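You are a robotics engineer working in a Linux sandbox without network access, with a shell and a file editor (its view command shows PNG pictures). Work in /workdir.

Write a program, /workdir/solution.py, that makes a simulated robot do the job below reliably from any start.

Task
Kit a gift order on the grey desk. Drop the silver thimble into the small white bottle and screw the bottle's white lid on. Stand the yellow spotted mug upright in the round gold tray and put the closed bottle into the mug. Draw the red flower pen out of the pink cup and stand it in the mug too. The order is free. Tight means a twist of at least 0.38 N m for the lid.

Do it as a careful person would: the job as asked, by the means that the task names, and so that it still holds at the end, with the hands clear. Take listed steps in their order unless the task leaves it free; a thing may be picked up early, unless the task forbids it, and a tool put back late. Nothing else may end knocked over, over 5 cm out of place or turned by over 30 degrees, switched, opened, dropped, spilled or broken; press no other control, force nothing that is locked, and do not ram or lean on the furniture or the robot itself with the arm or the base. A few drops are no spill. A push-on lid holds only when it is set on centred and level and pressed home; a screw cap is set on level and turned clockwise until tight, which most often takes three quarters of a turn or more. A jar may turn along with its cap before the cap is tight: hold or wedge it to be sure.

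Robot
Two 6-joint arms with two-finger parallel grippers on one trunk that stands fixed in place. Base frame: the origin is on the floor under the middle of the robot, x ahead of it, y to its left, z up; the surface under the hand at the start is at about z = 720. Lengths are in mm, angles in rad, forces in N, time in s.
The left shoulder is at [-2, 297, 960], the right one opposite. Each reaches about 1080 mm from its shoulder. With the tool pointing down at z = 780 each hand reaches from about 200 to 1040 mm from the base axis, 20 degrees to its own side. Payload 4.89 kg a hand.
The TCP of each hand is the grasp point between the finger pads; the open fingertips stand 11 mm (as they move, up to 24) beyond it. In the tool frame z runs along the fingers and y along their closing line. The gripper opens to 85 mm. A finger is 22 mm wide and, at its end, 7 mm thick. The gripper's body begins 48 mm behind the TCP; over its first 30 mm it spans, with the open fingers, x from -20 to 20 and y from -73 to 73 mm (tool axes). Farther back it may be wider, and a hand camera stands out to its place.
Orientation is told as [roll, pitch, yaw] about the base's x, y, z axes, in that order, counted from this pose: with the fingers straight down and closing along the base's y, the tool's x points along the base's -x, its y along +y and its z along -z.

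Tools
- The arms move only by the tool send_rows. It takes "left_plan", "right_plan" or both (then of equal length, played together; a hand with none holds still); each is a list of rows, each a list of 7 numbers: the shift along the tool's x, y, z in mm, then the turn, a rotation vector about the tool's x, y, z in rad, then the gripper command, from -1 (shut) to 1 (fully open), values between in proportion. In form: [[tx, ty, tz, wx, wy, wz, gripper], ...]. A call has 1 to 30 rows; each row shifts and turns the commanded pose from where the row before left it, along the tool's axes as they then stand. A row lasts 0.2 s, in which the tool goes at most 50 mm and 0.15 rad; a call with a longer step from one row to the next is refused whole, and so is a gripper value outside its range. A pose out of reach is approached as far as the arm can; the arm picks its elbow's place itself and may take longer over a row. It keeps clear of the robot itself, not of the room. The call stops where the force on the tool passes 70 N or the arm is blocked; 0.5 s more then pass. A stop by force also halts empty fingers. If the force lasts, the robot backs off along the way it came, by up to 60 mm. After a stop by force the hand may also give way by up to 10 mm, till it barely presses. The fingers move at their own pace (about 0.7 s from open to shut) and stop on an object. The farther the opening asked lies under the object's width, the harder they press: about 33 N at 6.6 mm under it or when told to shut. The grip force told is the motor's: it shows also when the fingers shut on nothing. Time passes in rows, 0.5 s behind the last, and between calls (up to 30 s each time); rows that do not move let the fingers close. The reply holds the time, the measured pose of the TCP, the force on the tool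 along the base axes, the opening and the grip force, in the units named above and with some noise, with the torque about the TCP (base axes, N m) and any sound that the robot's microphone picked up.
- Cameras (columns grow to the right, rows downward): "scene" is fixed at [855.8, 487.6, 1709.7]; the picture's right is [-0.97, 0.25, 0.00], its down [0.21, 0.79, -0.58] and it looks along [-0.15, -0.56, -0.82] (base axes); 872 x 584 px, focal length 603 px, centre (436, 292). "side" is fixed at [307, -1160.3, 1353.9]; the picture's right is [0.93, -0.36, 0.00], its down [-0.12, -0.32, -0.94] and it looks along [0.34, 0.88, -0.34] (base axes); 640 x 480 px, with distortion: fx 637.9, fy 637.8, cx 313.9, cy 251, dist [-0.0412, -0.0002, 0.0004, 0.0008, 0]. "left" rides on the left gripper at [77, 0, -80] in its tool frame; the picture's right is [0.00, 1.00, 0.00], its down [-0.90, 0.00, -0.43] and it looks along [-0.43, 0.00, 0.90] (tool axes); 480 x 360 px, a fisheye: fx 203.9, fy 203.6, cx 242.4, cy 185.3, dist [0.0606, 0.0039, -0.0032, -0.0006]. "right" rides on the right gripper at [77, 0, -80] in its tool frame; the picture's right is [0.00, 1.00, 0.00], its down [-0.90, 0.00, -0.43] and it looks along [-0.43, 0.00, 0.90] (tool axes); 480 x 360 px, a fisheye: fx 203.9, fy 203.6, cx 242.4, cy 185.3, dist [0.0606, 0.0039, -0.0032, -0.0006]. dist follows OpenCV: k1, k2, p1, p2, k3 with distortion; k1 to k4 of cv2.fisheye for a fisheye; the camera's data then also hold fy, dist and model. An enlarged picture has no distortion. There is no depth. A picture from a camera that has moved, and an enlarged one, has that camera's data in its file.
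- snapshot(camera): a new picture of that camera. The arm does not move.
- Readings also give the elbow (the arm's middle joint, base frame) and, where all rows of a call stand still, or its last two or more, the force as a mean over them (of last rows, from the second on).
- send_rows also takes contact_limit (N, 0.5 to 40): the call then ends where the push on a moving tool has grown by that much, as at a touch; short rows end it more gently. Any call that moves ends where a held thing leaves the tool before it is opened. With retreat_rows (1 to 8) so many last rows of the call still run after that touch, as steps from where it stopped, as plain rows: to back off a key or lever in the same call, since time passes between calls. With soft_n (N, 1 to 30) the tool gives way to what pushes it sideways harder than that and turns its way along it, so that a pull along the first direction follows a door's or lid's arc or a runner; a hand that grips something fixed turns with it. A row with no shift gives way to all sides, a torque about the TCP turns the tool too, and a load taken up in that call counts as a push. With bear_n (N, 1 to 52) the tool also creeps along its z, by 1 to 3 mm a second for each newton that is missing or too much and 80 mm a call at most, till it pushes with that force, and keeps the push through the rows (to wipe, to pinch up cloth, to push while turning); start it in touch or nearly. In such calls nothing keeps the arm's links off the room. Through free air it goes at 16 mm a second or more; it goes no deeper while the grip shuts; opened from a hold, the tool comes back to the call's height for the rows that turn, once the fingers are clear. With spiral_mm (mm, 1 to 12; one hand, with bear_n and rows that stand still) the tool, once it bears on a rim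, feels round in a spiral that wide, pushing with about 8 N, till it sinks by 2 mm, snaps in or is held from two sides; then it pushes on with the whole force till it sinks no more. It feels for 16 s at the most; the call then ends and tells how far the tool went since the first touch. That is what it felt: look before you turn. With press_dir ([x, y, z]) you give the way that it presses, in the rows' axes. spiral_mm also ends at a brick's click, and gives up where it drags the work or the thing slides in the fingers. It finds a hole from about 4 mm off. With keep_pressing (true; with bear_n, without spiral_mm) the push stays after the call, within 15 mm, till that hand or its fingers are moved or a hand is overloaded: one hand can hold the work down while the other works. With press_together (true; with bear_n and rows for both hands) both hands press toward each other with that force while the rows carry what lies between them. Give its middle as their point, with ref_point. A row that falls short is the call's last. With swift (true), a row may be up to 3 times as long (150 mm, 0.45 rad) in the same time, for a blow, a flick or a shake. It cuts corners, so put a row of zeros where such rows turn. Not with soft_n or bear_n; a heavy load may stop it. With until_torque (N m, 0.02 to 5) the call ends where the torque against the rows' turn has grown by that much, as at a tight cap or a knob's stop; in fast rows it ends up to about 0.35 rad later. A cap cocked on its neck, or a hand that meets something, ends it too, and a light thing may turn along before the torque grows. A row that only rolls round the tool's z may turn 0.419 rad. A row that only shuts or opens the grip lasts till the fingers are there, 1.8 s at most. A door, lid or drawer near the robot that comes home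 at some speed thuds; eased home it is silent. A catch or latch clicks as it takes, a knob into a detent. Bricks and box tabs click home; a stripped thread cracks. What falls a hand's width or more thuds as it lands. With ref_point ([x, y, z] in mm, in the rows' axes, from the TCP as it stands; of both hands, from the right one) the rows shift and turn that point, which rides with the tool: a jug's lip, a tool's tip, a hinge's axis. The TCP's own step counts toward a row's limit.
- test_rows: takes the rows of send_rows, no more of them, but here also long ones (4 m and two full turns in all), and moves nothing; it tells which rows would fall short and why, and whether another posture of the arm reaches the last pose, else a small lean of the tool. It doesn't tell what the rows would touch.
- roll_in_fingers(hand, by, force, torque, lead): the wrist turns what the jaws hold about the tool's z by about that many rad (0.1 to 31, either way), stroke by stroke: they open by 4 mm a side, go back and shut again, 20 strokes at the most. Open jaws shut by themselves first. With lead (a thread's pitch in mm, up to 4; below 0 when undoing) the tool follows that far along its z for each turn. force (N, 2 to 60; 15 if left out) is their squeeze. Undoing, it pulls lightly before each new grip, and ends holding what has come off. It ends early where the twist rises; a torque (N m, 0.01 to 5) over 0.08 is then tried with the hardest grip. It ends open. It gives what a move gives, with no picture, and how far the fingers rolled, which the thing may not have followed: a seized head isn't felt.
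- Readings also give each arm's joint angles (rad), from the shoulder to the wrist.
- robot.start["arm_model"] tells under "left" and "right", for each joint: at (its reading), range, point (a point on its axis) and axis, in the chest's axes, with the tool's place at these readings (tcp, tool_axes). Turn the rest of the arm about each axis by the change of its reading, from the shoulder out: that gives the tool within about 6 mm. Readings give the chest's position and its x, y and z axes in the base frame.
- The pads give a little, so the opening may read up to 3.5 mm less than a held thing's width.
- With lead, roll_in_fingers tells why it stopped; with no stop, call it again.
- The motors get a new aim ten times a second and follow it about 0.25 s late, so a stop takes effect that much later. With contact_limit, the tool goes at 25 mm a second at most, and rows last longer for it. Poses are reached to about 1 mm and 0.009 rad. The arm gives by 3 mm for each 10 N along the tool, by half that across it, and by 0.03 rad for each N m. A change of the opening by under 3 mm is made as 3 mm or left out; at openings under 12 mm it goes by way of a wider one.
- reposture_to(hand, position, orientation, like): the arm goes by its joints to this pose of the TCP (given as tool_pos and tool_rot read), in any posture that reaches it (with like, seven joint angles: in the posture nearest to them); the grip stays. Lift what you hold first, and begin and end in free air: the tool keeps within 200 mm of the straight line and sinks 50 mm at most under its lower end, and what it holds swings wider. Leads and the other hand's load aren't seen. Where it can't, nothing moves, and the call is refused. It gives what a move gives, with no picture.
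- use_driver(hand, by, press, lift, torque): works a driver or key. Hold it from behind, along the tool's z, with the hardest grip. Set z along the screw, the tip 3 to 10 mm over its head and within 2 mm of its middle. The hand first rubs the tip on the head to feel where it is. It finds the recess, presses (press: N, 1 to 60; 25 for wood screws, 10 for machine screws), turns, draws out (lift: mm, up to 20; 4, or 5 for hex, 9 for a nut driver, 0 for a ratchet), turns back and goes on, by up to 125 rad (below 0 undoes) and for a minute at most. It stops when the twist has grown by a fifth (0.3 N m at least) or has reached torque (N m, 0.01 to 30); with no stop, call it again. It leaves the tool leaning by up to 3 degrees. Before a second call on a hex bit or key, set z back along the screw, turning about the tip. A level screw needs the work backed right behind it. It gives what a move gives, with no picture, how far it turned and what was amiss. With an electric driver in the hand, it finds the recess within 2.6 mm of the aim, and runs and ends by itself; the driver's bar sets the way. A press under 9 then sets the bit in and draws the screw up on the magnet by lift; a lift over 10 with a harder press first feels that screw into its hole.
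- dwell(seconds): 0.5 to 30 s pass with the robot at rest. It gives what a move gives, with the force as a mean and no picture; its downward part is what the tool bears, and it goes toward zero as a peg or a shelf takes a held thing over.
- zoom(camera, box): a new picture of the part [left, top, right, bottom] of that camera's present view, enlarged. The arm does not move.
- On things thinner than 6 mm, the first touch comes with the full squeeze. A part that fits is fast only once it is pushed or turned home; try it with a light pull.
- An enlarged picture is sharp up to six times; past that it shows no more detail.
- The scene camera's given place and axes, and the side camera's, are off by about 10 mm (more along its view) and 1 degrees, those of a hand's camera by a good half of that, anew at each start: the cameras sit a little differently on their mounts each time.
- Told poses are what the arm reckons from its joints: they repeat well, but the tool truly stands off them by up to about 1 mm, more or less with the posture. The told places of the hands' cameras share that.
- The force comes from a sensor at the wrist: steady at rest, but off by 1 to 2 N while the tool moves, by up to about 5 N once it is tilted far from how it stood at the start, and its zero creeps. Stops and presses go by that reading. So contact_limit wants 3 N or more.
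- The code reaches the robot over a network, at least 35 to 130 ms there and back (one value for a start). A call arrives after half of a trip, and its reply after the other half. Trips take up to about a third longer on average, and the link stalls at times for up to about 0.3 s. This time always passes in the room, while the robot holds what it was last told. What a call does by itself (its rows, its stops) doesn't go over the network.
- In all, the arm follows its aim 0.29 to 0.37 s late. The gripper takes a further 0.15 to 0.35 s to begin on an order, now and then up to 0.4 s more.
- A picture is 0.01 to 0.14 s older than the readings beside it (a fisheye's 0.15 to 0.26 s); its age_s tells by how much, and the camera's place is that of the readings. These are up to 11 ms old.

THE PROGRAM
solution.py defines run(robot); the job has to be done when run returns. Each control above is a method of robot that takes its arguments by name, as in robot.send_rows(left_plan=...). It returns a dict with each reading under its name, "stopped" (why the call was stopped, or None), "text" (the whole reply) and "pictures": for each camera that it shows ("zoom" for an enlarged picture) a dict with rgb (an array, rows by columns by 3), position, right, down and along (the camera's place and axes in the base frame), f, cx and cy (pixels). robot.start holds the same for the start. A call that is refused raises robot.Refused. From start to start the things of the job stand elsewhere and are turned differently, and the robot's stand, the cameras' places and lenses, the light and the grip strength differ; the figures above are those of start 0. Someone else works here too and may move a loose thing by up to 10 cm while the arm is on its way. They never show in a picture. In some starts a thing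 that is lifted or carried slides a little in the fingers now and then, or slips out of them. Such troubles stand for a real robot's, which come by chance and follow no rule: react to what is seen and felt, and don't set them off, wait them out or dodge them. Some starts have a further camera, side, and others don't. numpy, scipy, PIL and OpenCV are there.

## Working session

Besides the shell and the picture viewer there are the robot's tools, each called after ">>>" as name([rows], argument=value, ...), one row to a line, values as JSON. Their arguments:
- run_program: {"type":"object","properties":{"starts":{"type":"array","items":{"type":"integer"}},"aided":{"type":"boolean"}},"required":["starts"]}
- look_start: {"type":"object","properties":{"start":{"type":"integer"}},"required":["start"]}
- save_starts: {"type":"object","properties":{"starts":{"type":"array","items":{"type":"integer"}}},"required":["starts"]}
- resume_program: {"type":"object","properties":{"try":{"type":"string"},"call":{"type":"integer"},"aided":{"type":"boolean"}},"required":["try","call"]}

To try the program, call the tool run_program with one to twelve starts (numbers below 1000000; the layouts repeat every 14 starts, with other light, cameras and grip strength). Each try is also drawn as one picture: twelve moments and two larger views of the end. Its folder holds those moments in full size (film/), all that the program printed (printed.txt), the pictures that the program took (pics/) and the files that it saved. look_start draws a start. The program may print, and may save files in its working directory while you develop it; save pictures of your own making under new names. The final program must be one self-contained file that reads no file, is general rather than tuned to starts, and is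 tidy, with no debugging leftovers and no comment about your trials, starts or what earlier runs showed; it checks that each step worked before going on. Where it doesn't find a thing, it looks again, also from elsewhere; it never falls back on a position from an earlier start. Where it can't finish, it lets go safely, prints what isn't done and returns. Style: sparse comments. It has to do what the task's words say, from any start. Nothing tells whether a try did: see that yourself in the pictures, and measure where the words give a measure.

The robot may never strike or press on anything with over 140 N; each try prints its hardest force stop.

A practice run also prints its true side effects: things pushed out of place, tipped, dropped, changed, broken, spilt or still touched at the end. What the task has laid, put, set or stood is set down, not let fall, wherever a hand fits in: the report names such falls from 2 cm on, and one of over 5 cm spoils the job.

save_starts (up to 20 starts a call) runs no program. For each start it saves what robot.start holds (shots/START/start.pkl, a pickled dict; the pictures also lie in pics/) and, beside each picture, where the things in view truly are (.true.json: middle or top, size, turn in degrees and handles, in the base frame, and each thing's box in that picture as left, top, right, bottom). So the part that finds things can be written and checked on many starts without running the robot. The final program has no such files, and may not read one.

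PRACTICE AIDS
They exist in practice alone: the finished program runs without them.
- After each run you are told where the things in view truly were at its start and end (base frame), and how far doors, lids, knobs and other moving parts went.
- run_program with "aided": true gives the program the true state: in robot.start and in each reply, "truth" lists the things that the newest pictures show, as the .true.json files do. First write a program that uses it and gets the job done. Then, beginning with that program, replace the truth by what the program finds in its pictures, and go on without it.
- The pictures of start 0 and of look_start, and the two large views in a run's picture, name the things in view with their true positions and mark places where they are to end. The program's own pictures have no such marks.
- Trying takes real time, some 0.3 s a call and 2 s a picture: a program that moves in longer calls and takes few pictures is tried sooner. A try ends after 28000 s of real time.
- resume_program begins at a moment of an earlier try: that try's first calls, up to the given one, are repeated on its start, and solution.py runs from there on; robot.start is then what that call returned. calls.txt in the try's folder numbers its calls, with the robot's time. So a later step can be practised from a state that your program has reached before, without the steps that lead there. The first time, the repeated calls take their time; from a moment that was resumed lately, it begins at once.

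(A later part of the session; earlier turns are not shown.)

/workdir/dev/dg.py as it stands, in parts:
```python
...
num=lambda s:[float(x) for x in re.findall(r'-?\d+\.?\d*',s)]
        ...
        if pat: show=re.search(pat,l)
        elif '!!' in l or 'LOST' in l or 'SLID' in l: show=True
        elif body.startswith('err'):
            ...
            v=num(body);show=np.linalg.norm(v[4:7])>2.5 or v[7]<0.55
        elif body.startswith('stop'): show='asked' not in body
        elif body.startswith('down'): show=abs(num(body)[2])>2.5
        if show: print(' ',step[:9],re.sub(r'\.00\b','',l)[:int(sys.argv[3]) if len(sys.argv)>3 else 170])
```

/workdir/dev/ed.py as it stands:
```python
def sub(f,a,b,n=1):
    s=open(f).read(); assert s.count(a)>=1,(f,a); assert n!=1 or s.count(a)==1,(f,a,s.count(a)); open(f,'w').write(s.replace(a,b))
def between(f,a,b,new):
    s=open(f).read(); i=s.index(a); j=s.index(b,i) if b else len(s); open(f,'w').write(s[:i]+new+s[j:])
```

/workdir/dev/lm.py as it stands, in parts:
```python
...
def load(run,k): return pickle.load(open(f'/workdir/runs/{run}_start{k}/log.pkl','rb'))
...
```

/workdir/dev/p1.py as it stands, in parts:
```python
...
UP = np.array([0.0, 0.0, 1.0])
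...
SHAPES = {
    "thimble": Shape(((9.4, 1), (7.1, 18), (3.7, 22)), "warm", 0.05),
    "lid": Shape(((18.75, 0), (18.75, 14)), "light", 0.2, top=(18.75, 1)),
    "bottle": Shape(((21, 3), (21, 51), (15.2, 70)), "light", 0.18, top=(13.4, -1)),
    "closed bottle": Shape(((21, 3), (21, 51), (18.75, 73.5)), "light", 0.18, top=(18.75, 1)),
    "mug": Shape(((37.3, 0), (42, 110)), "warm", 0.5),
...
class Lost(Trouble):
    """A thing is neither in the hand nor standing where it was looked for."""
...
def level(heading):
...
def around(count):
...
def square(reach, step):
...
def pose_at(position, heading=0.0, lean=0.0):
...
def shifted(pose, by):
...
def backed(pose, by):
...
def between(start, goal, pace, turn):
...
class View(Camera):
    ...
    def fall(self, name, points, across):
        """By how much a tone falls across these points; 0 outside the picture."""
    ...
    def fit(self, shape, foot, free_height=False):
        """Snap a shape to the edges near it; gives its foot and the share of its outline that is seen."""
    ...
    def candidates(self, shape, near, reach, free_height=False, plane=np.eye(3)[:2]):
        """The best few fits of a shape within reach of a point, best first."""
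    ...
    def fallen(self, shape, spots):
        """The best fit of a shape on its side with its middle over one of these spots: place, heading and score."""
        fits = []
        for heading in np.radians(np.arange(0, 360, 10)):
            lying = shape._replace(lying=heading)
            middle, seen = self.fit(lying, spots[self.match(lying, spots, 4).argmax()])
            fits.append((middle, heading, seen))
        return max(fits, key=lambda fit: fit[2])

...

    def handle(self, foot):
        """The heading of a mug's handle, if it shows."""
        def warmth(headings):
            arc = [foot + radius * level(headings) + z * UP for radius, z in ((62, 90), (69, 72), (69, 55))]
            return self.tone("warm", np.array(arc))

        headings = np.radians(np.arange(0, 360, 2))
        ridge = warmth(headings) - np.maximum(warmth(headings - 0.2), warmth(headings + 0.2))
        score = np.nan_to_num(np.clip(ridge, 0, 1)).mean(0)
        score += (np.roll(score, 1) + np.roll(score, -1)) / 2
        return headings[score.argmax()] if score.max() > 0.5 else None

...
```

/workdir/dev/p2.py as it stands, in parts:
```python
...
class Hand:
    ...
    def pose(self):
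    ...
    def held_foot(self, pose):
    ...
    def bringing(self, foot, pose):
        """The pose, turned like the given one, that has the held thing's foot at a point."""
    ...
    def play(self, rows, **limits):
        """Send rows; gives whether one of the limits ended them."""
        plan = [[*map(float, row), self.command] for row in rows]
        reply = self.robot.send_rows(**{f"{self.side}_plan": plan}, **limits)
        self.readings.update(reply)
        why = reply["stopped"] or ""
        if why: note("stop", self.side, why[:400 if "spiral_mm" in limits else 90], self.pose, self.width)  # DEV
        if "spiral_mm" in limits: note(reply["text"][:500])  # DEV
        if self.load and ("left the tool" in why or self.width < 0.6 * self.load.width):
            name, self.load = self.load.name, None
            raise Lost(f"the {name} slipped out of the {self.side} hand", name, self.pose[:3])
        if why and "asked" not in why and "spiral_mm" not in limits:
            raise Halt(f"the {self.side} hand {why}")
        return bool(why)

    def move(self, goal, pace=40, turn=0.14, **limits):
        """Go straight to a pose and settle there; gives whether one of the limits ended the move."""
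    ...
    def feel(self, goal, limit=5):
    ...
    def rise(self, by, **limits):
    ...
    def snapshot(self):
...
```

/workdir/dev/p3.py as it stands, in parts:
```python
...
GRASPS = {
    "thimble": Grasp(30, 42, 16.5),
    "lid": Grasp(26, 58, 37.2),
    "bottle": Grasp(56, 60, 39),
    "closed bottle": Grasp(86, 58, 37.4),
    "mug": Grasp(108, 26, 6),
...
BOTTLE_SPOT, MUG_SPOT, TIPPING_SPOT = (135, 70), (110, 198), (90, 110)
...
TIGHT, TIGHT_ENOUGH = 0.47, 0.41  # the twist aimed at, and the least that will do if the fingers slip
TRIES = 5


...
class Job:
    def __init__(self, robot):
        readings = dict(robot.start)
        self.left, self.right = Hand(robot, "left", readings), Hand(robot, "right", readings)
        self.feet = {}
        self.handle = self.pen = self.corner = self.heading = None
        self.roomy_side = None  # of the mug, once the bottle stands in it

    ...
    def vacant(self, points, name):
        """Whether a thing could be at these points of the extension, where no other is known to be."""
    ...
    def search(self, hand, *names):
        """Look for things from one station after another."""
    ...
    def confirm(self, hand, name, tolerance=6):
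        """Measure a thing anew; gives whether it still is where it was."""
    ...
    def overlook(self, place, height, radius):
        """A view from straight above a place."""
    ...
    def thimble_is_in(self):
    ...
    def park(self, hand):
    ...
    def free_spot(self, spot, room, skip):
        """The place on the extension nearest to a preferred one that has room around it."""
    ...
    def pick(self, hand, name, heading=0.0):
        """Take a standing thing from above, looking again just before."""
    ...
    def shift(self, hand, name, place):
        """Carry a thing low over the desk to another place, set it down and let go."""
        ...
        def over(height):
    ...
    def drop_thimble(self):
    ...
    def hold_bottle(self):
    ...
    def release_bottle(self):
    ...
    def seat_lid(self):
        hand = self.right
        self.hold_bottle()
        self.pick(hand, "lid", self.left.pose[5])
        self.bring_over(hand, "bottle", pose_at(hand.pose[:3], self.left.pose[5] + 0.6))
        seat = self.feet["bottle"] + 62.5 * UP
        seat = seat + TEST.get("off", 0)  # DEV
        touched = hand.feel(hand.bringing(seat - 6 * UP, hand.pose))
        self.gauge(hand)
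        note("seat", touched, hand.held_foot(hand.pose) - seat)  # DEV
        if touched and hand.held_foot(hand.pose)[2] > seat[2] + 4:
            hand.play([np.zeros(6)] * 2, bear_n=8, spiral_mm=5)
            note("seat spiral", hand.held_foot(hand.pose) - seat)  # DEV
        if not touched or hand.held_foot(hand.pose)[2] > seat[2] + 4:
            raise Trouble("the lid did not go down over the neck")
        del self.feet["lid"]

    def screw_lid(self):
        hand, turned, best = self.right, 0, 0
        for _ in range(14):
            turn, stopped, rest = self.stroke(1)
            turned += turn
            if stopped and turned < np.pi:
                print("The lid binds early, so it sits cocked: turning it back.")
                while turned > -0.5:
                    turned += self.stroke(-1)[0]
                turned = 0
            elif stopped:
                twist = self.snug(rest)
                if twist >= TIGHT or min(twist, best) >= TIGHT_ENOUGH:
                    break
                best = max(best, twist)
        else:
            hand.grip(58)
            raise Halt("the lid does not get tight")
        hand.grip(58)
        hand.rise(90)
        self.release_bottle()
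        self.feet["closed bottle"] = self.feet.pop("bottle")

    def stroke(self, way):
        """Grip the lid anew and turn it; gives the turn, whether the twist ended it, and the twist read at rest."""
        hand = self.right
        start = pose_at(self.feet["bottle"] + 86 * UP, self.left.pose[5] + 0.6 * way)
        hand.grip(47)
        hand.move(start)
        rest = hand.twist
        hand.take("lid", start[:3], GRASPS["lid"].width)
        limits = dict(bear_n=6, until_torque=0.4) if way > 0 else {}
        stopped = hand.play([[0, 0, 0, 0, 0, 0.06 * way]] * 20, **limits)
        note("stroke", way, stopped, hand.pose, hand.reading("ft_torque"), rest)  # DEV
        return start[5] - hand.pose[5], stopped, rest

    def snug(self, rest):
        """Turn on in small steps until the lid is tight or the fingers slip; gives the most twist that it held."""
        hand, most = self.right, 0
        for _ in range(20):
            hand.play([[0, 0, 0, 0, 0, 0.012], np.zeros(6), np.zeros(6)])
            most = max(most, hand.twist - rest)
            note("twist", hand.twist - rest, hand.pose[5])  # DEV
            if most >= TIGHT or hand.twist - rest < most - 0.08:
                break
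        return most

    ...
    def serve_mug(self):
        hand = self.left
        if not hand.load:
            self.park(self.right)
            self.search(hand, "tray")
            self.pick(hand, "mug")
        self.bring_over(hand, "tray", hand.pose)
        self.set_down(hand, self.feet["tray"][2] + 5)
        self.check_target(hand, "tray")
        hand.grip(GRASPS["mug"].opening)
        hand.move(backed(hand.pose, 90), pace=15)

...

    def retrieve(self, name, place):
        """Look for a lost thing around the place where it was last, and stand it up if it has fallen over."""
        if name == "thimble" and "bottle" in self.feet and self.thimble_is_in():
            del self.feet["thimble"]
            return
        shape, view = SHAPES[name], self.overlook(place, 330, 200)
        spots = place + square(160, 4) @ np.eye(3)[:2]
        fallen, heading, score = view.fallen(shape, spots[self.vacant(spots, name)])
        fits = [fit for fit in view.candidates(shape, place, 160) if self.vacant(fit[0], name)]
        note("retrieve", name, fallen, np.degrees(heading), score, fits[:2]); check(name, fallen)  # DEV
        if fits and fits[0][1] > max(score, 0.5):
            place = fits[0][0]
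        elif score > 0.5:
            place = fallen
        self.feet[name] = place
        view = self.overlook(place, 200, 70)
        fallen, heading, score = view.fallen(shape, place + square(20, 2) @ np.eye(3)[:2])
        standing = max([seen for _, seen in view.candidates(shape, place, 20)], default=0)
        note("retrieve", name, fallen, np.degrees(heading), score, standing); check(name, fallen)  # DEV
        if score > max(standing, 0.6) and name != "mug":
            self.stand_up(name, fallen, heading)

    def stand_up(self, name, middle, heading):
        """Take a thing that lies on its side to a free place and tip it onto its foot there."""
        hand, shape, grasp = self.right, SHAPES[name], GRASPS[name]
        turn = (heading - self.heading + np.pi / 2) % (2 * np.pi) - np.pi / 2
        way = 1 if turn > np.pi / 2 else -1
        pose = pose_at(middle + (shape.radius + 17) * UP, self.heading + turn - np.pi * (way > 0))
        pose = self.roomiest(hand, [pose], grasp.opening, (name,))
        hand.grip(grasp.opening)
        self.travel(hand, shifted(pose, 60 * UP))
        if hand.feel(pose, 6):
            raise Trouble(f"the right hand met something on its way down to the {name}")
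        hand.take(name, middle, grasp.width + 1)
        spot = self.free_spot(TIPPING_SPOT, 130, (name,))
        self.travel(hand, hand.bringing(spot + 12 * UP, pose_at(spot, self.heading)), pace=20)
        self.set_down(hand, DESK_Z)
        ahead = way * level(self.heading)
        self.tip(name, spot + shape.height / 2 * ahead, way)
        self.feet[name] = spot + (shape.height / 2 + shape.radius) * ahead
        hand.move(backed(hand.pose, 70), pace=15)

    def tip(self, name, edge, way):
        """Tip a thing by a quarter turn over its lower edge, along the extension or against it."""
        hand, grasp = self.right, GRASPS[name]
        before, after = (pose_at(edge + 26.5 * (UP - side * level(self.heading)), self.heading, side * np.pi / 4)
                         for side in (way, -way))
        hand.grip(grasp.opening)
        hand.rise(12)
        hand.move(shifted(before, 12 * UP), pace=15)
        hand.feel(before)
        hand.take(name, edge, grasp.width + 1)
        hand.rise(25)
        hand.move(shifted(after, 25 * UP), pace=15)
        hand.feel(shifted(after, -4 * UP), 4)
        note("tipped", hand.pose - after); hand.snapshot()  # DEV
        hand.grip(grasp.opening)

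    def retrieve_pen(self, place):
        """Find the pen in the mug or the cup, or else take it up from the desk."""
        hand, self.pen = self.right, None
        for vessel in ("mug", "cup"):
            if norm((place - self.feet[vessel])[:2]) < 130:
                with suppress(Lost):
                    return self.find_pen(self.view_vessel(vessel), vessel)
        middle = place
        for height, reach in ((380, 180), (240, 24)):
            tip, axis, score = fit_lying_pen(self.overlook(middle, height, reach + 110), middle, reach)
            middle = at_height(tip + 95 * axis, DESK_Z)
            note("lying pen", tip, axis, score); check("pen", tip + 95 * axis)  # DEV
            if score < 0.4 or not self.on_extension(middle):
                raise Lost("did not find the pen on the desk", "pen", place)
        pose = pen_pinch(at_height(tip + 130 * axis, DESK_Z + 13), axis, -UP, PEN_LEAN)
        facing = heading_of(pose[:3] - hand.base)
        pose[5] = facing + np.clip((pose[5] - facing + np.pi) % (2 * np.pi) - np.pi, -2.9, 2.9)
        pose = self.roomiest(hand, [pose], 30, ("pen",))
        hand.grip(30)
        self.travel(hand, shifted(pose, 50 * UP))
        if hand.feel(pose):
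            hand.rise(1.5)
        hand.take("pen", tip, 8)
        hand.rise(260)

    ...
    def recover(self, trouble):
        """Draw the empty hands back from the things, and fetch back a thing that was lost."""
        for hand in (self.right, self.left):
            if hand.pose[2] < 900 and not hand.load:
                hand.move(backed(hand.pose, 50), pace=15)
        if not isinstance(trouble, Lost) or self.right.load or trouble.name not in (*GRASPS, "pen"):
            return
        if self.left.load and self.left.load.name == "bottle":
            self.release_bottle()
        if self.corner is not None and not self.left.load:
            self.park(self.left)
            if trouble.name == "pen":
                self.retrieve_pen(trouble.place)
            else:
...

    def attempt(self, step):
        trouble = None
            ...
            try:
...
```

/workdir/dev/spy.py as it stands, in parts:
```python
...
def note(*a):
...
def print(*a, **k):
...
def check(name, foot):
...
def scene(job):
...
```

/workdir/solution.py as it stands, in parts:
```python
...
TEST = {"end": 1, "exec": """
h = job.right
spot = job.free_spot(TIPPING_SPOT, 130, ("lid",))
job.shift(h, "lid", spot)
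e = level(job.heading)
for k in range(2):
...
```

View /tmp/a.jpg

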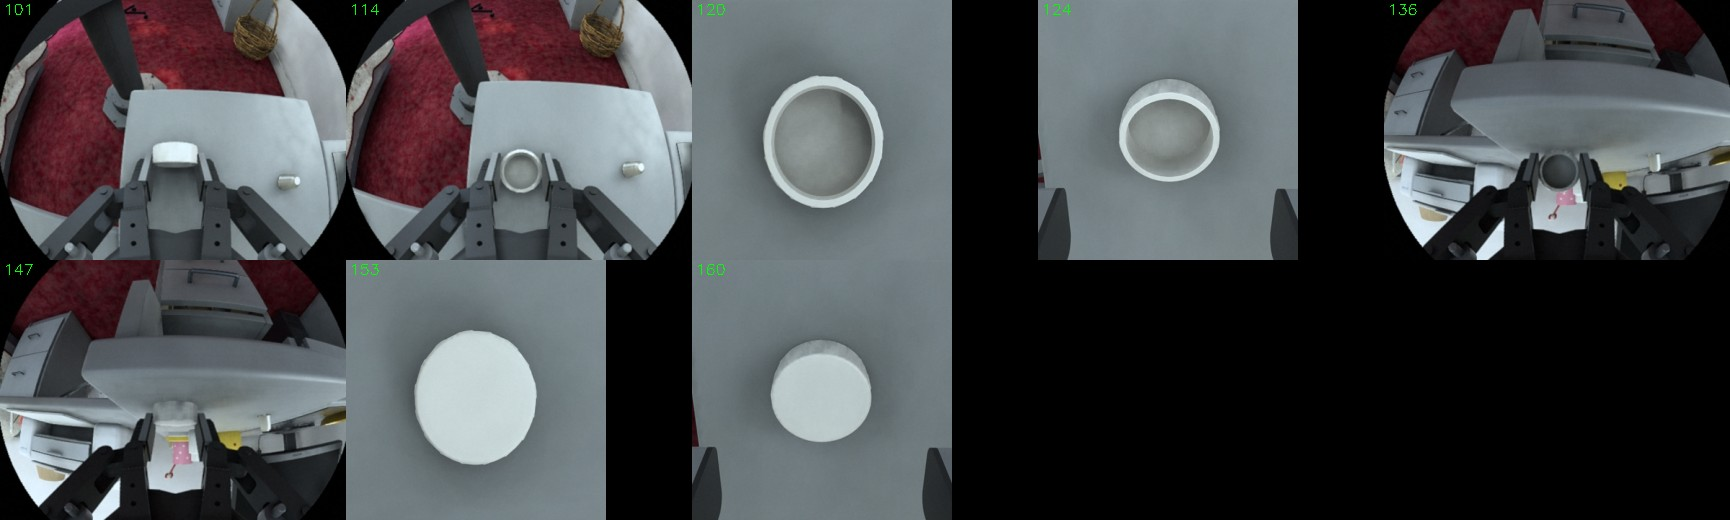

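```bash
cd /workdir/dev; python3 - <<'E'
from ed import *
sub('p1.py','''    def handle(self, foot):''','''    def hollow(self, foot):
        """Whether there is a dark hollow where the top of a lid standing here would be."""
        normals = around(24)
        rim = foot + SHAPES["lid"].height * UP + 15 * normals
        note("hollow", np.median(self.fall("light", rim, -2.3 * normals)))  # DEV
        return np.median(self.fall("light", rim, -2.3 * normals)) > 0.12

    def handle(self, foot):''')
sub('p2.py','''            name, self.load = self.load.name, None
            raise Lost(f"the {name} slipped out of the {self.side} hand", name, self.pose[:3])
''','''            name, place, self.load = self.load.name, self.held_foot(self.pose), None
            raise Lost(f"the {name} slipped out of the {self.side} hand", name, place)
''')
f='p3.py'
between(f,'    def retrieve(self, name, place):','    def stand_up(','''    def retrieve(self, name, place):
        """Look for a lost thing around the place where it was last, and stand it up if it has fallen over."""
        if name == "thimble" and "bottle" in self.feet and self.thimble_is_in():
            self.feet.pop(name, None)
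            return
        if self.left.load:
            neck = self.feet["bottle"] + SEAT * UP
            if name == "lid" and not self.overlook(neck, 190, 50).hollow(neck):
                self.feet[name] = neck
                return
            self.release_bottle()
        shape, view = SHAPES[name], self.overlook(place, 330, 200)
        spots = place + square(160, 4) @ np.eye(3)[:2]
        hints = [fit for fit in view.candidates(shape, place, 160) if self.vacant(fit[0], name)][:2]
        hints.append(view.fallen(shape, spots[self.vacant(spots, name)])[:2])
        note("hints", name, hints)  # DEV
        for near in [*(foot for foot, seen in sorted(hints, key=lambda hint: -hint[1]) if seen > 0.4), place]:
            view = self.overlook(near, 200, 75)
            middle, lying, heading = view.fallen(shape, near + square(26, 2) @ np.eye(3)[:2])
            foot, standing = (view.candidates(shape, near, 26) or [(near, 0)])[0]
            note("retrieve", name, middle, np.degrees(heading), lying, foot, standing); check(name, middle)  # DEV
            if max(lying, standing) > 0.7:
                break
        else:
            raise Lost(f"did not find the {name}", name, place)
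        self.feet[name] = foot if standing >= lying else self.stand_up(name, middle, heading)
        if name == "lid":
            self.turn_lid_up()
        elif name == "bottle" and "thimble" not in self.feet and not self.thimble_is_in():
            self.feet["thimble"] = middle
            raise Lost("the thimble fell out of the bottle", "thimble", middle)

    def turn_lid_up(self):
        hand, shape, ahead = self.right, SHAPES["lid"], level(self.heading)
        view = self.overlook(self.feet["lid"], 200, 50)
        self.confirm(hand, "lid")
        if view.hollow(self.feet["lid"]):
            self.shift(hand, "lid", self.free_spot(TIPPING_SPOT, 130, ("lid",)))
            foot = self.feet["lid"]
            hand.move(pose_at(foot + 45 * UP, self.heading))
            self.tip("lid", foot + shape.radius * ahead, 1)
            self.tip("lid", foot + (shape.radius + shape.height) * ahead, 1)
            self.feet["lid"] = foot + (2 * shape.radius + shape.height) * ahead
            hand.move(backed(hand.pose, 70), pace=15)

''')
sub(f,'''        self.feet[name] = spot + (shape.height / 2 + shape.radius) * ahead
        hand.move(backed(hand.pose, 70), pace=15)
''','''        hand.move(backed(hand.pose, 70), pace=15)
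        return spot + (shape.height / 2 + shape.radius) * ahead
''')
sub(f,'tip it onto its foot there."""','tip it onto its foot; gives that foot."""')
sub('p1.py','fits.append((middle, heading, seen))\n        return max(fits, key=lambda fit: fit[2])','fits.append((middle, seen, heading))\n        return max(fits, key=lambda fit: fit[1])')
sub('p1.py','place, heading and score."""','place, score and heading."""')
between(f,'        if not isinstance(trouble, Lost) or','    def attempt(','''        if not isinstance(trouble, Lost) or self.right.load or self.corner is None:
            return
        if trouble.name == "pen":
            self.retrieve_pen(trouble.place)
        elif trouble.name == "mug":
            self.feet["mug"] = trouble.place
        elif trouble.name in GRASPS:
            self.retrieve(trouble.name, trouble.place)

''')
sub(f,'''        hand, self.pen = self.right, None
''','''        hand, self.pen = self.right, None
        self.park(self.left)
''')
sub(f,'''        self.hold_bottle()
        self.pick(hand, "lid"''','''        self.drop_thimble()
        self.hold_bottle()
        self.pick(hand, "lid"''')
sub(f,'seat = self.feet["bottle"] + 62.5 * UP','seat = self.feet["bottle"] + SEAT * UP')
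sub(f,'TRIES = 5\n','SEAT = 62.5  # the height of the lid\'s rim over the bottle\'s foot when it is set on\nTRIES = 5\n')
sub(f,'self.search(hand, "tray")\n            self.pick','self.search(hand, "tray", "mug")\n            self.pick')
sub(f,'''        note("tipped", hand.pose - after); hand.snapshot()  # DEV''','''        note("tipped", hand.pose - after)  # DEV''')
E
cat > /tmp/t2.txt <<'E'
{"end": 1, "exec": """
h = job.right
for off in ([3, 0, 0], [-1.2, 1.2, 0], [0, -4, 0]):
    TEST["off"] = np.array(off)
    job.feet.setdefault("lid", job.feet["bottle"])
    try: job.seat_lid()
    except Trouble as e: print(e)
    scene(job)
job.feet.pop("lid", None)
h.rise(25)
p = h.pose; p[4] = 0.17
h.move(h.bringing(job.feet["bottle"] + 80 * UP, p))
h.feel(shifted(h.pose, -25 * UP)); scene(job)
note("tilted", h.held_foot(h.pose) - job.feet["bottle"])
note(h.play([[0, 0, 0, 0, 0, 0.06]] * 20, bear_n=6, until_torque=0.4), h.pose, h.twist); scene(job)
job.screw_lid(); scene(job)
"""}
E
TEST="$(cat /tmp/t2.txt)" python3 build.py 016_start8 seat_lid
```

```text
resume at call 136
```

>>> resume_program(try="016_start8", call=136, aided=true)

```text
start 8: the program ran to its end; ended at 392 s after 124 calls; force stops 0; side effects: calcium bottle is still touched; picture: runs/021_start8/film.png
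truly, at the start (base frame, mm): thimble middle [562.0, -165.0, 751.0], turned 91.0 degrees; calcium bottle middle [670.0, -273.0, 775.0], turned 85.0 degrees; mug middle [860.0, -294.0, 795.0], turned -45.0 degrees; coin dish middle [870.0, 31.0, 752.0], turned 138.0 degrees; flower pen middle [838.0, -494.0, 830.0], turned -22.0 degrees; scanner lid middle [542.0, -672.0, 880.0], turned to -0.0 degrees (shut 0.0, open 65.0); printer ink door middle [421.0, -604.0, 813.0], turned to -0.0 degrees (shut 0.0, open 85.0); lid middle [672.0, -106.0, 747.0], turned -45.0 degrees
truly, at the end (base frame, mm): thimble middle [552.0, -206.0, 755.0], turned 45.0 degrees; calcium bottle middle [552.0, -206.0, 775.0], turned 57.0 degrees; mug middle [797.0, -289.0, 795.0], turned -40.0 degrees; coin dish middle [870.0, 31.0, 752.0], turned 138.0 degrees; flower pen middle [838.0, -494.0, 830.0], turned -22.0 degrees; lid middle [552.0, -206.0, 807.0], turned -11.0 degrees; memo pad middle [728.0, -374.0, 746.0], turned -45.0 degrees; memo pad middle [731.0, -377.0, 758.0], turned -33.0 degrees; top desk drawer middle [704.0, -264.0, 442.0], slid to 0.0 (shut 0.0, open 336.0); pen cup middle [867.0, -499.0, 795.0], turned -45.0 degrees; printer ink door middle [421.0, -604.0, 813.0], turned to -0.0 degrees (shut 0.0, open 85.0); ink cartridge middle [453.0, -636.0, 804.0], turned -135.0 degrees; small pail middle [962.0, -381.0, 817.0], turned -75.0 degrees
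truly, parts that move: scanner lid turns from 0 (shut) to 65 (open) degrees: -0 at the start, -0 to -0 on the way, -0 at the end; printer ink door turns from 0 (shut) to 85 (open) degrees: -0 at the start, -0 to -0 on the way, -0 at the end; printer power key slides from 0 (shut) to 2 (open) mm: -0 at the start, -0 to -0 on the way, -0 at the end; keyboard tray slides from 0 (shut) to 250 (open) mm: 0 at the start, 0 to 0 on the way, 0 at the end; top desk drawer slides from 0 (shut) to 336 (open) mm: 0 at the start, 0 to 0 on the way, 0 at the end
TEST the lid does not get tight
The gift order is kitted.
```

```bash
cd /workdir; d=$(ls -dt runs/*_start8 | head -1); grep -v "room\|   err\|moved\|sight\|gauge\|take" $d/log.txt | sed 's/(thimble.*(lid/(lid/' | grep -v "stop.*asked" | cut -c1-420 | head -60
```

```text
156 t225 seat True [-1.2 -0.1 8.2]
157 t230 stop right stopped in row 2 (right hand): it sank and bears again, or is held from two sides; the commanded pose is now the measured one [555.5 -207.1 828.6 0.00 -0.00 -0.19] 37.10
157 t230 time: 230.2
left_tool_pos: [549.9, -201.3, 772.2]
left_tool_rot: [0.002, -0.958, -0.793]
left_contact_force: [-1.5, 1.9, 0.6]
left_mean force: [-0.59, 1.73, 0.44]
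left_ft_torque: [-0.07, -0.02, -0.07]
left_grip_width: 40.6
left_gripper_force: 23.8
left_joint angles: [0.714, 1.011, 0.0, 1.705, 3.672, 1.508, -0.045]
left_elbow: [327.0, 179.0, 1186.2]
right_tool_pos: [555.5, -207.1, 828.6]
right_tool_rot: [0.004, 0.0, -0.194]
right_contact_force: [0.6, 0.4, 0.2]
right_mean force: [-0.07, 0.23, 5.72
157 t230 seat spiral [-3.1 0.7 0.4]
158 t230 scene ((lid (555.00 -207.00 810.00) 0))
167 t239 seat True [0.20 -0.49 0.20]
168 t239 scene ((lid (555.00 -207.00 810.00) 0))
177 t248 seat True [0.5 2.1 8.4]
178 t254 stop right stopped in row 2 (right hand): it sank and bears again, or is held from two sides; the commanded pose is now the measured one [554.1 -206.8 828.5 -0.00 -0.00 -0.19] 37.10
178 t254 time: 254.5
left_tool_pos: [549.2, -201.6, 771.5]
left_tool_rot: [0.0, -0.954, -0.791]
left_contact_force: [-1.1, 0.8, -0.5]
left_mean force: [-0.3, 0.36, -1.03]
left_ft_torque: [-0.08, 0.02, -0.09]
left_grip_width: 40.6
left_gripper_force: 23.4
left_joint angles: [0.716, 1.007, 0.0, 1.705, 3.667, 1.51, -0.044]
left_elbow: [326.9, 179.0, 1186.9]
right_tool_pos: [554.1, -206.8, 828.5]
right_tool_rot: [0.0, -0.002, -0.19]
right_contact_force: [1.4, 0.7, -0.1]
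right_mean force: [-0.03, 1.08, 6.18]

178 t254 seat spiral [-1.3 4.8 0.3]
179 t254 scene ((lid (554.00 -207.00 810.00) 0))
183 t259 scene ((lid (557.00 -208.00 816.00) 10))
183 t259 tilted [-0.0 -0.2 68.4]
184 t264 False [558.8 -207.9 830.3 -0.15 0.06 -1.39] 0.03
185 t264 scene ((lid (556.00 -207.00 812.00) 9))
190 t277 stroke 1 False [555.0 -207.9 824.9 -0.01 -0.01 -1.39] [-0.26 0.50 0.05] -0.01
195 t290 stroke 1 False [554.8 -207.6 825.2 -0.01 -0.01 -1.39] [-0.34 0.56 0.05] -0.01
200 t303 stroke 1 False [554.9 -208.0 824.9 -0.01 -0.00 -1.39] [-0.31 0.44 0.05] -0.01
205 t314 stroke 1 True [555.4 -207.7 825.4 -0.01 -0.00 -1.08] [-0.14 -0.03 -0.20] 0.00
206 t315 twist -0.15 -1.08
210 t322 stroke 1 True [555.8 -206.8 826.3 0.00 -0.00 -0.24] [-0.08 -0.12 -0.57] -0.02
211 t324 twist -0.38 -0.24
215 t329 stroke 1 True [555.8 -206.8 826.5 0.01 0.00 -0.24] [-0.01 -0.10 -0.51] 0.01
216 t331 twist -0.42 -0.25
221 t337 stroke 1 True [555.0 -205.9 825.4 -0.00 0.00 -0.26] [0.01 -0.09 -0.58] 0.01
222 t338 twist -0.45 -0.26
226 t344 stroke 1 True [556.2 -206.5 826.0 0.01 0.01 -0.28] [0.00 -0.01 -0.54] 0.01
227 t345 twist -0.45 -0.28
232 t353 stroke 1 True [555.3 -205.8 826.3 0.01 0.00 -0.41] [-0.08 -0.12 -0.31] 0.00
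233 t355 twist -0.20 -0.42
237 t360 stroke 1 True [555.5 -206.4 826.8 0.00 0.00 -0.31] [-0.01 -0.03 -0.42] 0.00
238 t362 twist -0.26 -0.31
```

```bash
cd /workdir/dev; python3 - <<'E'
from ed import *
f='p3.py'
sub(f,'if most >= TIGHT or hand.twist - rest < most - 0.08:','if most >= TIGHT or (most > 0.3 and hand.twist - rest < most - 0.08):')
between(f,'        hand, turned, best = self.right, 0, 0','            elif stopped:','''        hand, best = self.right, 0
        for _ in range(14):
            stopped, rest = self.stroke(1)
            if stopped and self.turned < np.pi:
                print("The lid binds early, as if cocked: turning it back.")
                while self.turned > -0.5:
                    self.stroke(-1)
                self.turned = 0
''')
sub(f,'gives the turn, whether the twist ended it, and the twist read at rest.','gives whether the twist ended that, and the twist read at rest.')
sub(f,'        return start[5] - hand.pose[5], stopped, rest\n','        self.turned += start[5] - hand.pose[5]\n        return stopped, rest\n')
sub(f,'''        self.roomy_side = None''','''        self.turned = 0.0  # how far the lid is screwed on
        self.roomy_side = None''')
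sub('p2.py','''        if "spiral_mm" in limits: note(reply["text"][:500])  # DEV\n''','')
sub('p2.py','why[:400 if "spiral_mm" in limits else 90]','why[:90]')
sub('p2.py','''        if why and "asked" not in why and "spiral_mm" not in limits:''','''        if why and "asked" not in why and "spiral_mm" not in limits:''')
sub('dg.py',"'!!' in l or 'LOST' in l or 'SLID' in l: show=True","'kitted' in l: show=False\n        elif re.search('!!|LOST|SLID|TEST|spiral|retrieve|lying|hollow|flower \\d',l): show=True")
sub('dg.py',"show='asked' not in body","show=not re.search('asked|as much as|sank',body)")
sub('dg.py',"elif body.startswith('down'): show=abs(num(body)[2])>2.5","elif body.startswith('down'): show=min(abs(num(body)[2]),abs(num(body)[2]-3.5))>2.5")
E
TEST='{"drop": ["thimble","lid","closed bottle","pen","mug"], "drops": 2}' python3 build.py
```

```text
(no output)
```

>>> run_program(starts=[15,16,17,18,19,20], aided=true)

```text
start 15: the program ran to its end; ended at 610 s after 381 calls; force stops 0; side effects: none; picture: runs/022_start15/film.png
truly, at the start (base frame, mm): thimble middle [686.0, -120.0, 751.0], turned 125.0 degrees; calcium bottle middle [755.0, -285.0, 775.0], turned 50.0 degrees; mug middle [931.0, -294.0, 795.0], turned -45.0 degrees; coin dish middle [897.0, 50.0, 752.0], turned 73.0 degrees; flower pen middle [909.0, -494.0, 830.0], turned -22.0 degrees; printer ink door middle [491.0, -604.0, 813.0], turned to -0.0 degrees (shut 0.0, open 85.0); scanner lid middle [612.0, -672.0, 880.0], turned to -0.0 degrees (shut 0.0, open 65.0); ink cartridge middle [524.0, -636.0, 804.0], turned -135.0 degrees; memo pad middle [802.0, -377.0, 758.0], turned -33.0 degrees; memo pad middle [799.0, -374.0, 746.0], turned -45.0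 degrees
truly, at the end (base frame, mm): thimble middle [901.0, 59.0, 762.0], turned 6.0 degrees; calcium bottle middle [898.0, 55.0, 785.0], turned 52.0 degrees; mug middle [909.0, 41.0, 801.0], turned -41.0 degrees; coin dish middle [897.0, 50.0, 752.0], turned 73.0 degrees; flower pen middle [915.0, 29.0, 839.0], turned 84.0 degrees; printer ink door middle [491.0, -604.0, 813.0], turned to -0.0 degrees (shut 0.0, open 85.0); ink cartridge middle [524.0, -636.0, 804.0], turned -135.0 degrees; scanner lid middle [612.0, -672.0, 880.0], turned to -0.0 degrees (shut 0.0, open 65.0); printer power key middle [409.0, -765.0, 872.0], slid to -0.0 (shut 0.0, open 2.0); printer middle [583.0, -696.0, 854.0], turned -135.0 degrees; printer copy key middle [434.0, -790.0, 872.0], slid to -0.0 (shut 0.0, open 2.0); memo pad middle [802.0, -377.0, 758.0], turned -33.0 degrees
truly, parts that move: printer ink door turns from 0 (shut) to 85 (open) degrees: -0 at the start, -0 to -0 on the way, -0 at the end; scanner lid turns from 0 (shut) to 65 (open) degrees: -0 at the start, -0 to -0 on the way, -0 at the end; monitor power key slides from 0 (shut) to 2 (open) mm: -0 at the start, -0 to -0 on the way, -0 at the end; printer power key slides from 0 (shut) to 2 (open) mm: -0 at the start, -0 to -0 on the way, -0 at the end; printer copy key slides from 0 (shut) to 2 (open) mm: -0 at the start, -0 to -0 on the way, -0 at the end; top desk drawer slides from 0 (shut) to 336 (open) mm: 0 at the start, 0 to 0 on the way, 0 at the end; keyboard tray slides from 0 (shut) to 250 (open) mm: 0 at the start, 0 to 0 on the way, 0 at the end
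Trouble: the thimble slipped out of the right hand.
The gift order is kitted.

start 16: the program ran to its end; ended at 498 s after 379 calls; force stops 0; side effects: none; picture: runs/022_start16/film.png
truly, at the start (base frame, mm): thimble middle [612.0, -104.0, 751.0], turned 69.0 degrees; calcium bottle middle [630.0, -167.0, 775.0], turned 120.0 degrees; mug middle [895.0, -258.0, 795.0], turned -45.0 degrees; coin dish middle [869.0, 103.0, 752.0], turned 153.0 degrees; flower pen middle [874.0, -458.0, 830.0], turned -22.0 degrees; scanner lid middle [577.0, -637.0, 880.0], turned to -0.0 degrees (shut 0.0, open 65.0); printer ink door middle [456.0, -569.0, 813.0], turned to -0.0 degrees (shut 0.0, open 85.0); ink cartridge middle [488.0, -601.0, 804.0], turned -135.0 degrees; memo pad middle [767.0, -342.0, 758.0], turned -33.0 degrees; printer middle [548.0, -661.0, 854.0], turned -135.0 degrees; memo pad middle [764.0, -339.0, 746.0], turned -45.0 degrees; printer power key middle [374.0, -730.0, 872.0], slid to -0.0 (shut 0.0, open 2.0)
truly, at the end (base frame, mm): thimble middle [591.0, -171.0, 752.0], turned 136.0 degrees; calcium bottle middle [592.0, -172.0, 775.0], turned 118.0 degrees; mug middle [895.0, -258.0, 795.0], turned -45.0 degrees; coin dish middle [869.0, 103.0, 752.0], turned 153.0 degrees; flower pen middle [874.0, -458.0, 830.0], turned -22.0 degrees; pen cup middle [902.0, -463.0, 795.0], turned -45.0 degrees; memo pad middle [767.0, -342.0, 758.0], turned -33.0 degrees; memo pad middle [764.0, -339.0, 746.0], turned -45.0 degrees; small pail middle [997.0, -346.0, 817.0], turned -75.0 degrees; scanner lid middle [577.0, -637.0, 880.0], turned to -0.0 degrees (shut 0.0, open 65.0); tape dispenser middle [1033.0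, -622.0, 776.0], turned -35.0 degrees; printer middle [548.0, -661.0, 854.0], turned -135.0 degrees; ink cartridge middle [488.0, -601.0, 804.0], turned -135.0 degrees; printer ink door middle [456.0, -569.0, 813.0], turned to -0.0 degrees (shut 0.0, open 85.0); eraser middle [643.0, -189.0, 410.0], turned -45.0 degrees; ink cartridge middle [699.0, -132.0, 422.0], turned -135.0 degrees
truly, parts that move: scanner lid turns from 0 (shut) to 65 (open) degrees: -0 at the start, -0 to -0 on the way, -0 at the end; printer ink door turns from 0 (shut) to 85 (open) degrees: -0 at the start, -0 to -0 on the way, -0 at the end; printer power key slides from 0 (shut) to 2 (open) mm: -0 at the start, -0 to -0 on the way, -0 at the end; monitor power key slides from 0 (shut) to 2 (open) mm: -0 at the start, -0 to -0 on the way, -0 at the end; printer copy key slides from 0 (shut) to 2 (open) mm: -0 at the start, -0 to -0 on the way, -0 at the end; printer scan key slides from 0 (shut) to 2 (open) mm: -0 at the start, -0 to -0 on the way, -0 at the end; top desk drawer slides from 0 (shut) to 336 (open) mm: 0 at the start, 0 to 0 on the way, 0 at the end; keyboard tray slides from 0 (shut) to 250 (open) mm: 0 at the start, 0 to 0 on the way, 0 at the end
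Trouble: the lid slipped out of the right hand.
Trouble: did not find the lid.
Trouble: did not find the lid.
Trouble: did not find the lid.
Trouble: did not find the lid.
Stopped: did not find the lid. Not done: set the lid on the bottle; screw the lid tight; bring the mug within reach of both hands; put the bottle into the mug; stand the pen in the mug; stand the mug in the tray; check the finished order.

start 17: the program ran to its end; ended at 314 s after 222 calls; force stops 0; side effects: none; picture: runs/022_start17/film.png
truly, at the start (base frame, mm): thimble middle [558.0, -168.0, 751.0], turned 45.0 degrees; calcium bottle middle [776.0, -147.0, 775.0], turned 136.0 degrees; mug middle [833.0, -244.0, 795.0], turned 133.0 degrees; coin dish middle [905.0, 106.0, 752.0], turned -165.0 degrees; flower pen middle [873.0, -459.0, 830.0], turned -22.0 degrees; scanner lid middle [577.0, -637.0, 880.0], turned to -0.0 degrees (shut 0.0, open 65.0); memo pad middle [767.0, -342.0, 758.0], turned -33.0 degrees; memo pad middle [764.0, -339.0, 746.0], turned -45.0 degrees; printer ink door middle [456.0, -569.0, 813.0], turned to -0.0 degrees (shut 0.0, open 85.0); ink cartridge middle [488.0, -601.0, 804.0], turned -135.0 degrees; pen cup middle [902.0, -464.0, 795.0], turned -45.0 degrees; printer middle [548.0, -661.0, 854.0], turned -135.0 degrees
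truly, at the end (base frame, mm): 
truly, parts that move: scanner lid turns from 0 (shut) to 65 (open) degrees: -0 at the start, -0 to -0 on the way, -0 at the end; printer ink door turns from 0 (shut) to 85 (open) degrees: -0 at the start, -0 to -0 on the way, -0 at the end; monitor power key slides from 0 (shut) to 2 (open) mm: -0 at the start, -0 to -0 on the way, -0 at the end; printer power key slides from 0 (shut) to 2 (open) mm: -0 at the start, -0 to -0 on the way, -0 at the end; printer copy key slides from 0 (shut) to 2 (open) mm: -0 at the start, -0 to -0 on the way, -0 at the end; printer scan key slides from 0 (shut) to 2 (open) mm: -0 at the start, -0 to -0 on the way, -0 at the end; top desk drawer slides from 0 (shut) to 336 (open) mm: 0 at the start, 0 to 0 on the way, 0 at the end; keyboard tray slides from 0 (shut) to 250 (open) mm: 0 at the start, 0 to 0 on the way, 0 at the end
Trouble: the lid slipped out of the right hand.
Trouble: the right hand met something on its way down to the lid.
Trouble: the right hand met something on its way down to the lid.
Trouble: the right hand met something on its way down to the lid.
Trouble: the right hand met something on its way down to the lid.
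Stopped: the right hand met something on its way down to the lid. Not done: set the lid on the bottle; screw the lid tight; bring the mug within reach of both hands; put the bottle into the mug; stand the pen in the mug; stand the mug in the tray; check the finished order.

start 18: the program ran to its end; ended at 739 s after 466 calls; force stops 0; side effects: none; picture: runs/022_start18/film.png
truly, at the start (base frame, mm): thimble middle [694.0, -143.0, 751.0], turned -46.0 degrees; calcium bottle middle [706.0, -270.0, 775.0], turned -143.0 degrees; mug middle [895.0, -258.0, 795.0], turned -45.0 degrees; coin dish middle [803.0, 44.0, 752.0], turned -160.0 degrees; flower pen middle [874.0, -458.0, 830.0], turned -22.0 degrees; scanner lid middle [577.0, -637.0, 880.0], turned to -0.0 degrees (shut 0.0, open 65.0); printer ink door middle [456.0, -569.0, 813.0], turned to -0.0 degrees (shut 0.0, open 85.0); ink cartridge middle [488.0, -601.0, 804.0], turned -135.0 degrees; printer power key middle [374.0, -730.0, 872.0], slid to -0.0 (shut 0.0, open 2.0); printer middle [548.0, -661.0, 854.0], turned -135.0 degrees; printer copy key middle [398.0, -754.0, 872.0], slid to -0.0 (shut 0.0, open 2.0); printer scan key middle [423.0, -779.0, 872.0], slid to -0.0 (shut 0.0, open 2.0); memo pad middle [767.0, -342.0, 758.0], turned -33.0 degrees; memo pad middle [764.0, -339.0, 746.0], turned -45.0 degrees
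truly, at the end (base frame, mm): thimble middle [663.0, -66.0, 759.0], turned -136.0 degrees; calcium bottle middle [665.0, -61.0, 779.0], turned -159.0 degrees; mug middle [676.0, -75.0, 795.0], turned -46.0 degrees; coin dish middle [803.0, 44.0, 752.0], turned -160.0 degrees; flower pen middle [916.0, -152.0, 750.0], turned -79.0 degrees; lid middle [665.0, -61.0, 811.0], turned 77.0 degrees; memo pad middle [767.0, -342.0, 758.0], turned -33.0 degrees; memo pad middle [764.0, -339.0, 746.0], turned -45.0 degrees; monitor middle [1125.0, -80.0, 947.0], turned -123.0 degrees; small pail middle [997.0, -346.0, 817.0], turned -75.0 degrees; monitor power key middle [1044.0, -116.0, 758.0], slid to -0.0 (shut 0.0, open 2.0); pen cup middle [902.0, -463.0, 795.0], turned -45.0 degrees
truly, parts that move: scanner lid turns from 0 (shut) to 65 (open) degrees: -0 at the start, -0 to -0 on the way, -0 at the end; printer ink door turns from 0 (shut) to 85 (open) degrees: -0 at the start, -0 to -0 on the way, -0 at the end; printer power key slides from 0 (shut) to 2 (open) mm: -0 at the start, -0 to -0 on the way, -0 at the end; printer copy key slides from 0 (shut) to 2 (open) mm: -0 at the start, -0 to -0 on the way, -0 at the end; printer scan key slides from 0 (shut) to 2 (open) mm: -0 at the start, -0 to -0 on the way, -0 at the end; monitor power key slides from 0 (shut) to 2 (open) mm: -0 at the start, -0 to -0 on the way, -0 at the end; top desk drawer slides from 0 (shut) to 336 (open) mm: 0 at the start, 0 to 0 on the way, 0 at the end; keyboard tray slides from 0 (shut) to 250 (open) mm: 0 at the start, 0 to 0 on the way, 0 at the end
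Trouble: the thimble slipped out of the right hand.
Trouble: the thimble slipped out of the right hand.
Trouble: the pen slipped out of the right hand.
Trouble: did not find the pen on the desk.
Trouble: did not find the pen on the desk.
Trouble: did not find the pen on the desk.
Trouble: did not find the pen on the desk.
Stopped: did not find the pen on the desk. Not done: stand the pen in the mug; stand the mug in the tray; check the finished order.

start 19: the program ran to its end; ended at 276 s after 229 calls; force stops 0; side effects: none; picture: runs/022_start19/film.png
truly, at the start (base frame, mm): thimble middle [696.0, -176.0, 751.0], turned 18.0 degrees; calcium bottle middle [850.0, -116.0, 775.0], turned 83.0 degrees; mug middle [966.0, -258.0, 795.0], turned -45.0 degrees; coin dish middle [957.0, 126.0, 752.0], turned 9.0 degrees; flower pen middle [944.0, -458.0, 830.0], turned -22.0 degrees; printer ink door middle [527.0, -569.0, 813.0], turned to -0.0 degrees (shut 0.0, open 85.0); scanner lid middle [648.0, -637.0, 880.0], turned to -0.0 degrees (shut 0.0, open 65.0); ink cartridge middle [559.0, -601.0, 804.0], turned -135.0 degrees; memo pad middle [837.0, -342.0, 758.0], turned -33.0 degrees; memo pad middle [835.0, -339.0, 746.0], turned -45.0 degrees
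truly, at the end (base frame, mm): thimble middle [652.0, -114.0, 755.0], turned -66.0 degrees; calcium bottle middle [649.0, -110.0, 775.0], turned 80.0 degrees; mug middle [966.0, -258.0, 795.0], turned -45.0 degrees; coin dish middle [957.0, 126.0, 752.0], turned 9.0 degrees; flower pen middle [944.0, -458.0, 830.0], turned -22.0 degrees; lid middle [778.0, -70.0, 747.0], turned -45.0 degrees; memo pad middle [837.0, -342.0, 758.0], turned -33.0 degrees; memo pad middle [835.0, -339.0, 746.0], turned -45.0 degrees
truly, parts that move: printer ink door turns from 0 (shut) to 85 (open) degrees: -0 at the start, -0 to -0 on the way, -0 at the end; scanner lid turns from 0 (shut) to 65 (open) degrees: -0 at the start, -0 to -0 on the way, -0 at the end; keyboard space key slides from 0 (shut) to 2 (open) mm: -0 at the start, -0 to -0 on the way, -0 at the end; monitor power key slides from 0 (shut) to 2 (open) mm: -0 at the start, -0 to -0 on the way, -0 at the end; printer power key slides from 0 (shut) to 2 (open) mm: -0 at the start, -0 to -0 on the way, -0 at the end; printer copy key slides from 0 (shut) to 2 (open) mm: -0 at the start, -0 to -0 on the way, -0 at the end; printer scan key slides from 0 (shut) to 2 (open) mm: -0 at the start, -0 to -0 on the way, -0 at the end; top desk drawer slides from 0 (shut) to 336 (open) mm: 0 at the start, 0 to 0 on the way, 0 at the end
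Trouble: the thimble is not in the bottle.
Trouble: the bottle did not come to stand where it should.
Trouble: the bottle did not come to stand where it should.
Trouble: did not find the lid.
Trouble: did not find the lid.
Trouble: did not find the lid.
Stopped: did not find the lid. Not done: set the lid on the bottle; screw the lid tight; bring the mug within reach of both hands; put the bottle into the mug; stand the pen in the mug; stand the mug in the tray; check the finished order.

start 20: the program ran to its end; ended at 593 s after 404 calls; force stops 0; side effects: none; picture: runs/022_start20/film.png
truly, at the start (base frame, mm): thimble middle [785.0, -141.0, 751.0], turned 17.0 degrees; calcium bottle middle [513.0, -129.0, 775.0], turned -93.0 degrees; mug middle [895.0, -258.0, 795.0], turned -45.0 degrees; coin dish middle [928.0, 74.0, 752.0], turned -133.0 degrees; flower pen middle [874.0, -458.0, 830.0], turned -22.0 degrees; scanner lid middle [577.0, -637.0, 880.0], turned to -0.0 degrees (shut 0.0, open 65.0); printer ink door middle [456.0, -569.0, 813.0], turned to -0.0 degrees (shut 0.0, open 85.0); ink cartridge middle [488.0, -601.0, 804.0], turned -135.0 degrees; printer middle [548.0, -661.0, 854.0], turned -135.0 degrees; printer power key middle [374.0, -730.0, 872.0], slid to -0.0 (shut 0.0, open 2.0); printer copy key middle [398.0, -754.0, 872.0], slid to -0.0 (shut 0.0, open 2.0); printer scan key middle [423.0, -779.0, 872.0], slid to -0.0 (shut 0.0, open 2.0); memo pad middle [767.0, -342.0, 758.0], turned -33.0 degrees; memo pad middle [764.0, -339.0, 746.0], turned -45.0 degrees; pen cup middle [902.0, -463.0, 795.0], turned -45.0 degrees
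truly, at the end (base frame, mm): thimble middle [462.0, -300.0, 11.0], turned 154.0 degrees; calcium bottle middle [465.0, -302.0, 20.0], turned -21.0 degrees; mug middle [680.0, -76.0, 795.0], turned -37.0 degrees; coin dish middle [928.0, 74.0, 752.0], turned -133.0 degrees; flower pen middle [874.0, -458.0, 830.0], turned -22.0 degrees; memo pad middle [767.0, -342.0, 758.0], turned -33.0 degrees; memo pad middle [764.0, -339.0, 746.0], turned -45.0 degrees; pen cup middle [902.0, -463.0, 795.0], turned -45.0 degrees; small pail middle [997.0, -346.0, 817.0], turned -75.0 degrees; monitor power key middle [1044.0, -116.0, 758.0], slid to -0.0 (shut 0.0, open 2.0)
truly, parts that move: scanner lid turns from 0 (shut) to 65 (open) degrees: -0 at the start, -0 to -0 on the way, -0 at the end; printer ink door turns from 0 (shut) to 85 (open) degrees: -0 at the start, -0 to -0 on the way, -0 at the end; printer power key slides from 0 (shut) to 2 (open) mm: -0 at the start, -0 to -0 on the way, -0 at the end; printer copy key slides from 0 (shut) to 2 (open) mm: -0 at the start, -0 to -0 on the way, -0 at the end; printer scan key slides from 0 (shut) to 2 (open) mm: -0 at the start, -0 to -0 on the way, -0 at the end; monitor power key slides from 0 (shut) to 2 (open) mm: -0 at the start, -0 to -0 on the way, -0 at the end; top desk drawer slides from 0 (shut) to 336 (open) mm: 0 at the start, 0 to 0 on the way, 0 at the end; keyboard tray slides from 0 (shut) to 250 (open) mm: 0 at the start, 0 to 0 on the way, 0 at the end
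Trouble: the thimble slipped out of the right hand.
Trouble: the closed bottle slipped out of the right hand.
Trouble: did not find the closed bottle.
Trouble: did not find the closed bottle.
Trouble: did not find the closed bottle.
Trouble: did not find the closed bottle.
Stopped: did not find the closed bottle. Not done: put the bottle into the mug; stand the pen in the mug; stand the mug in the tray; check the finished order.
```

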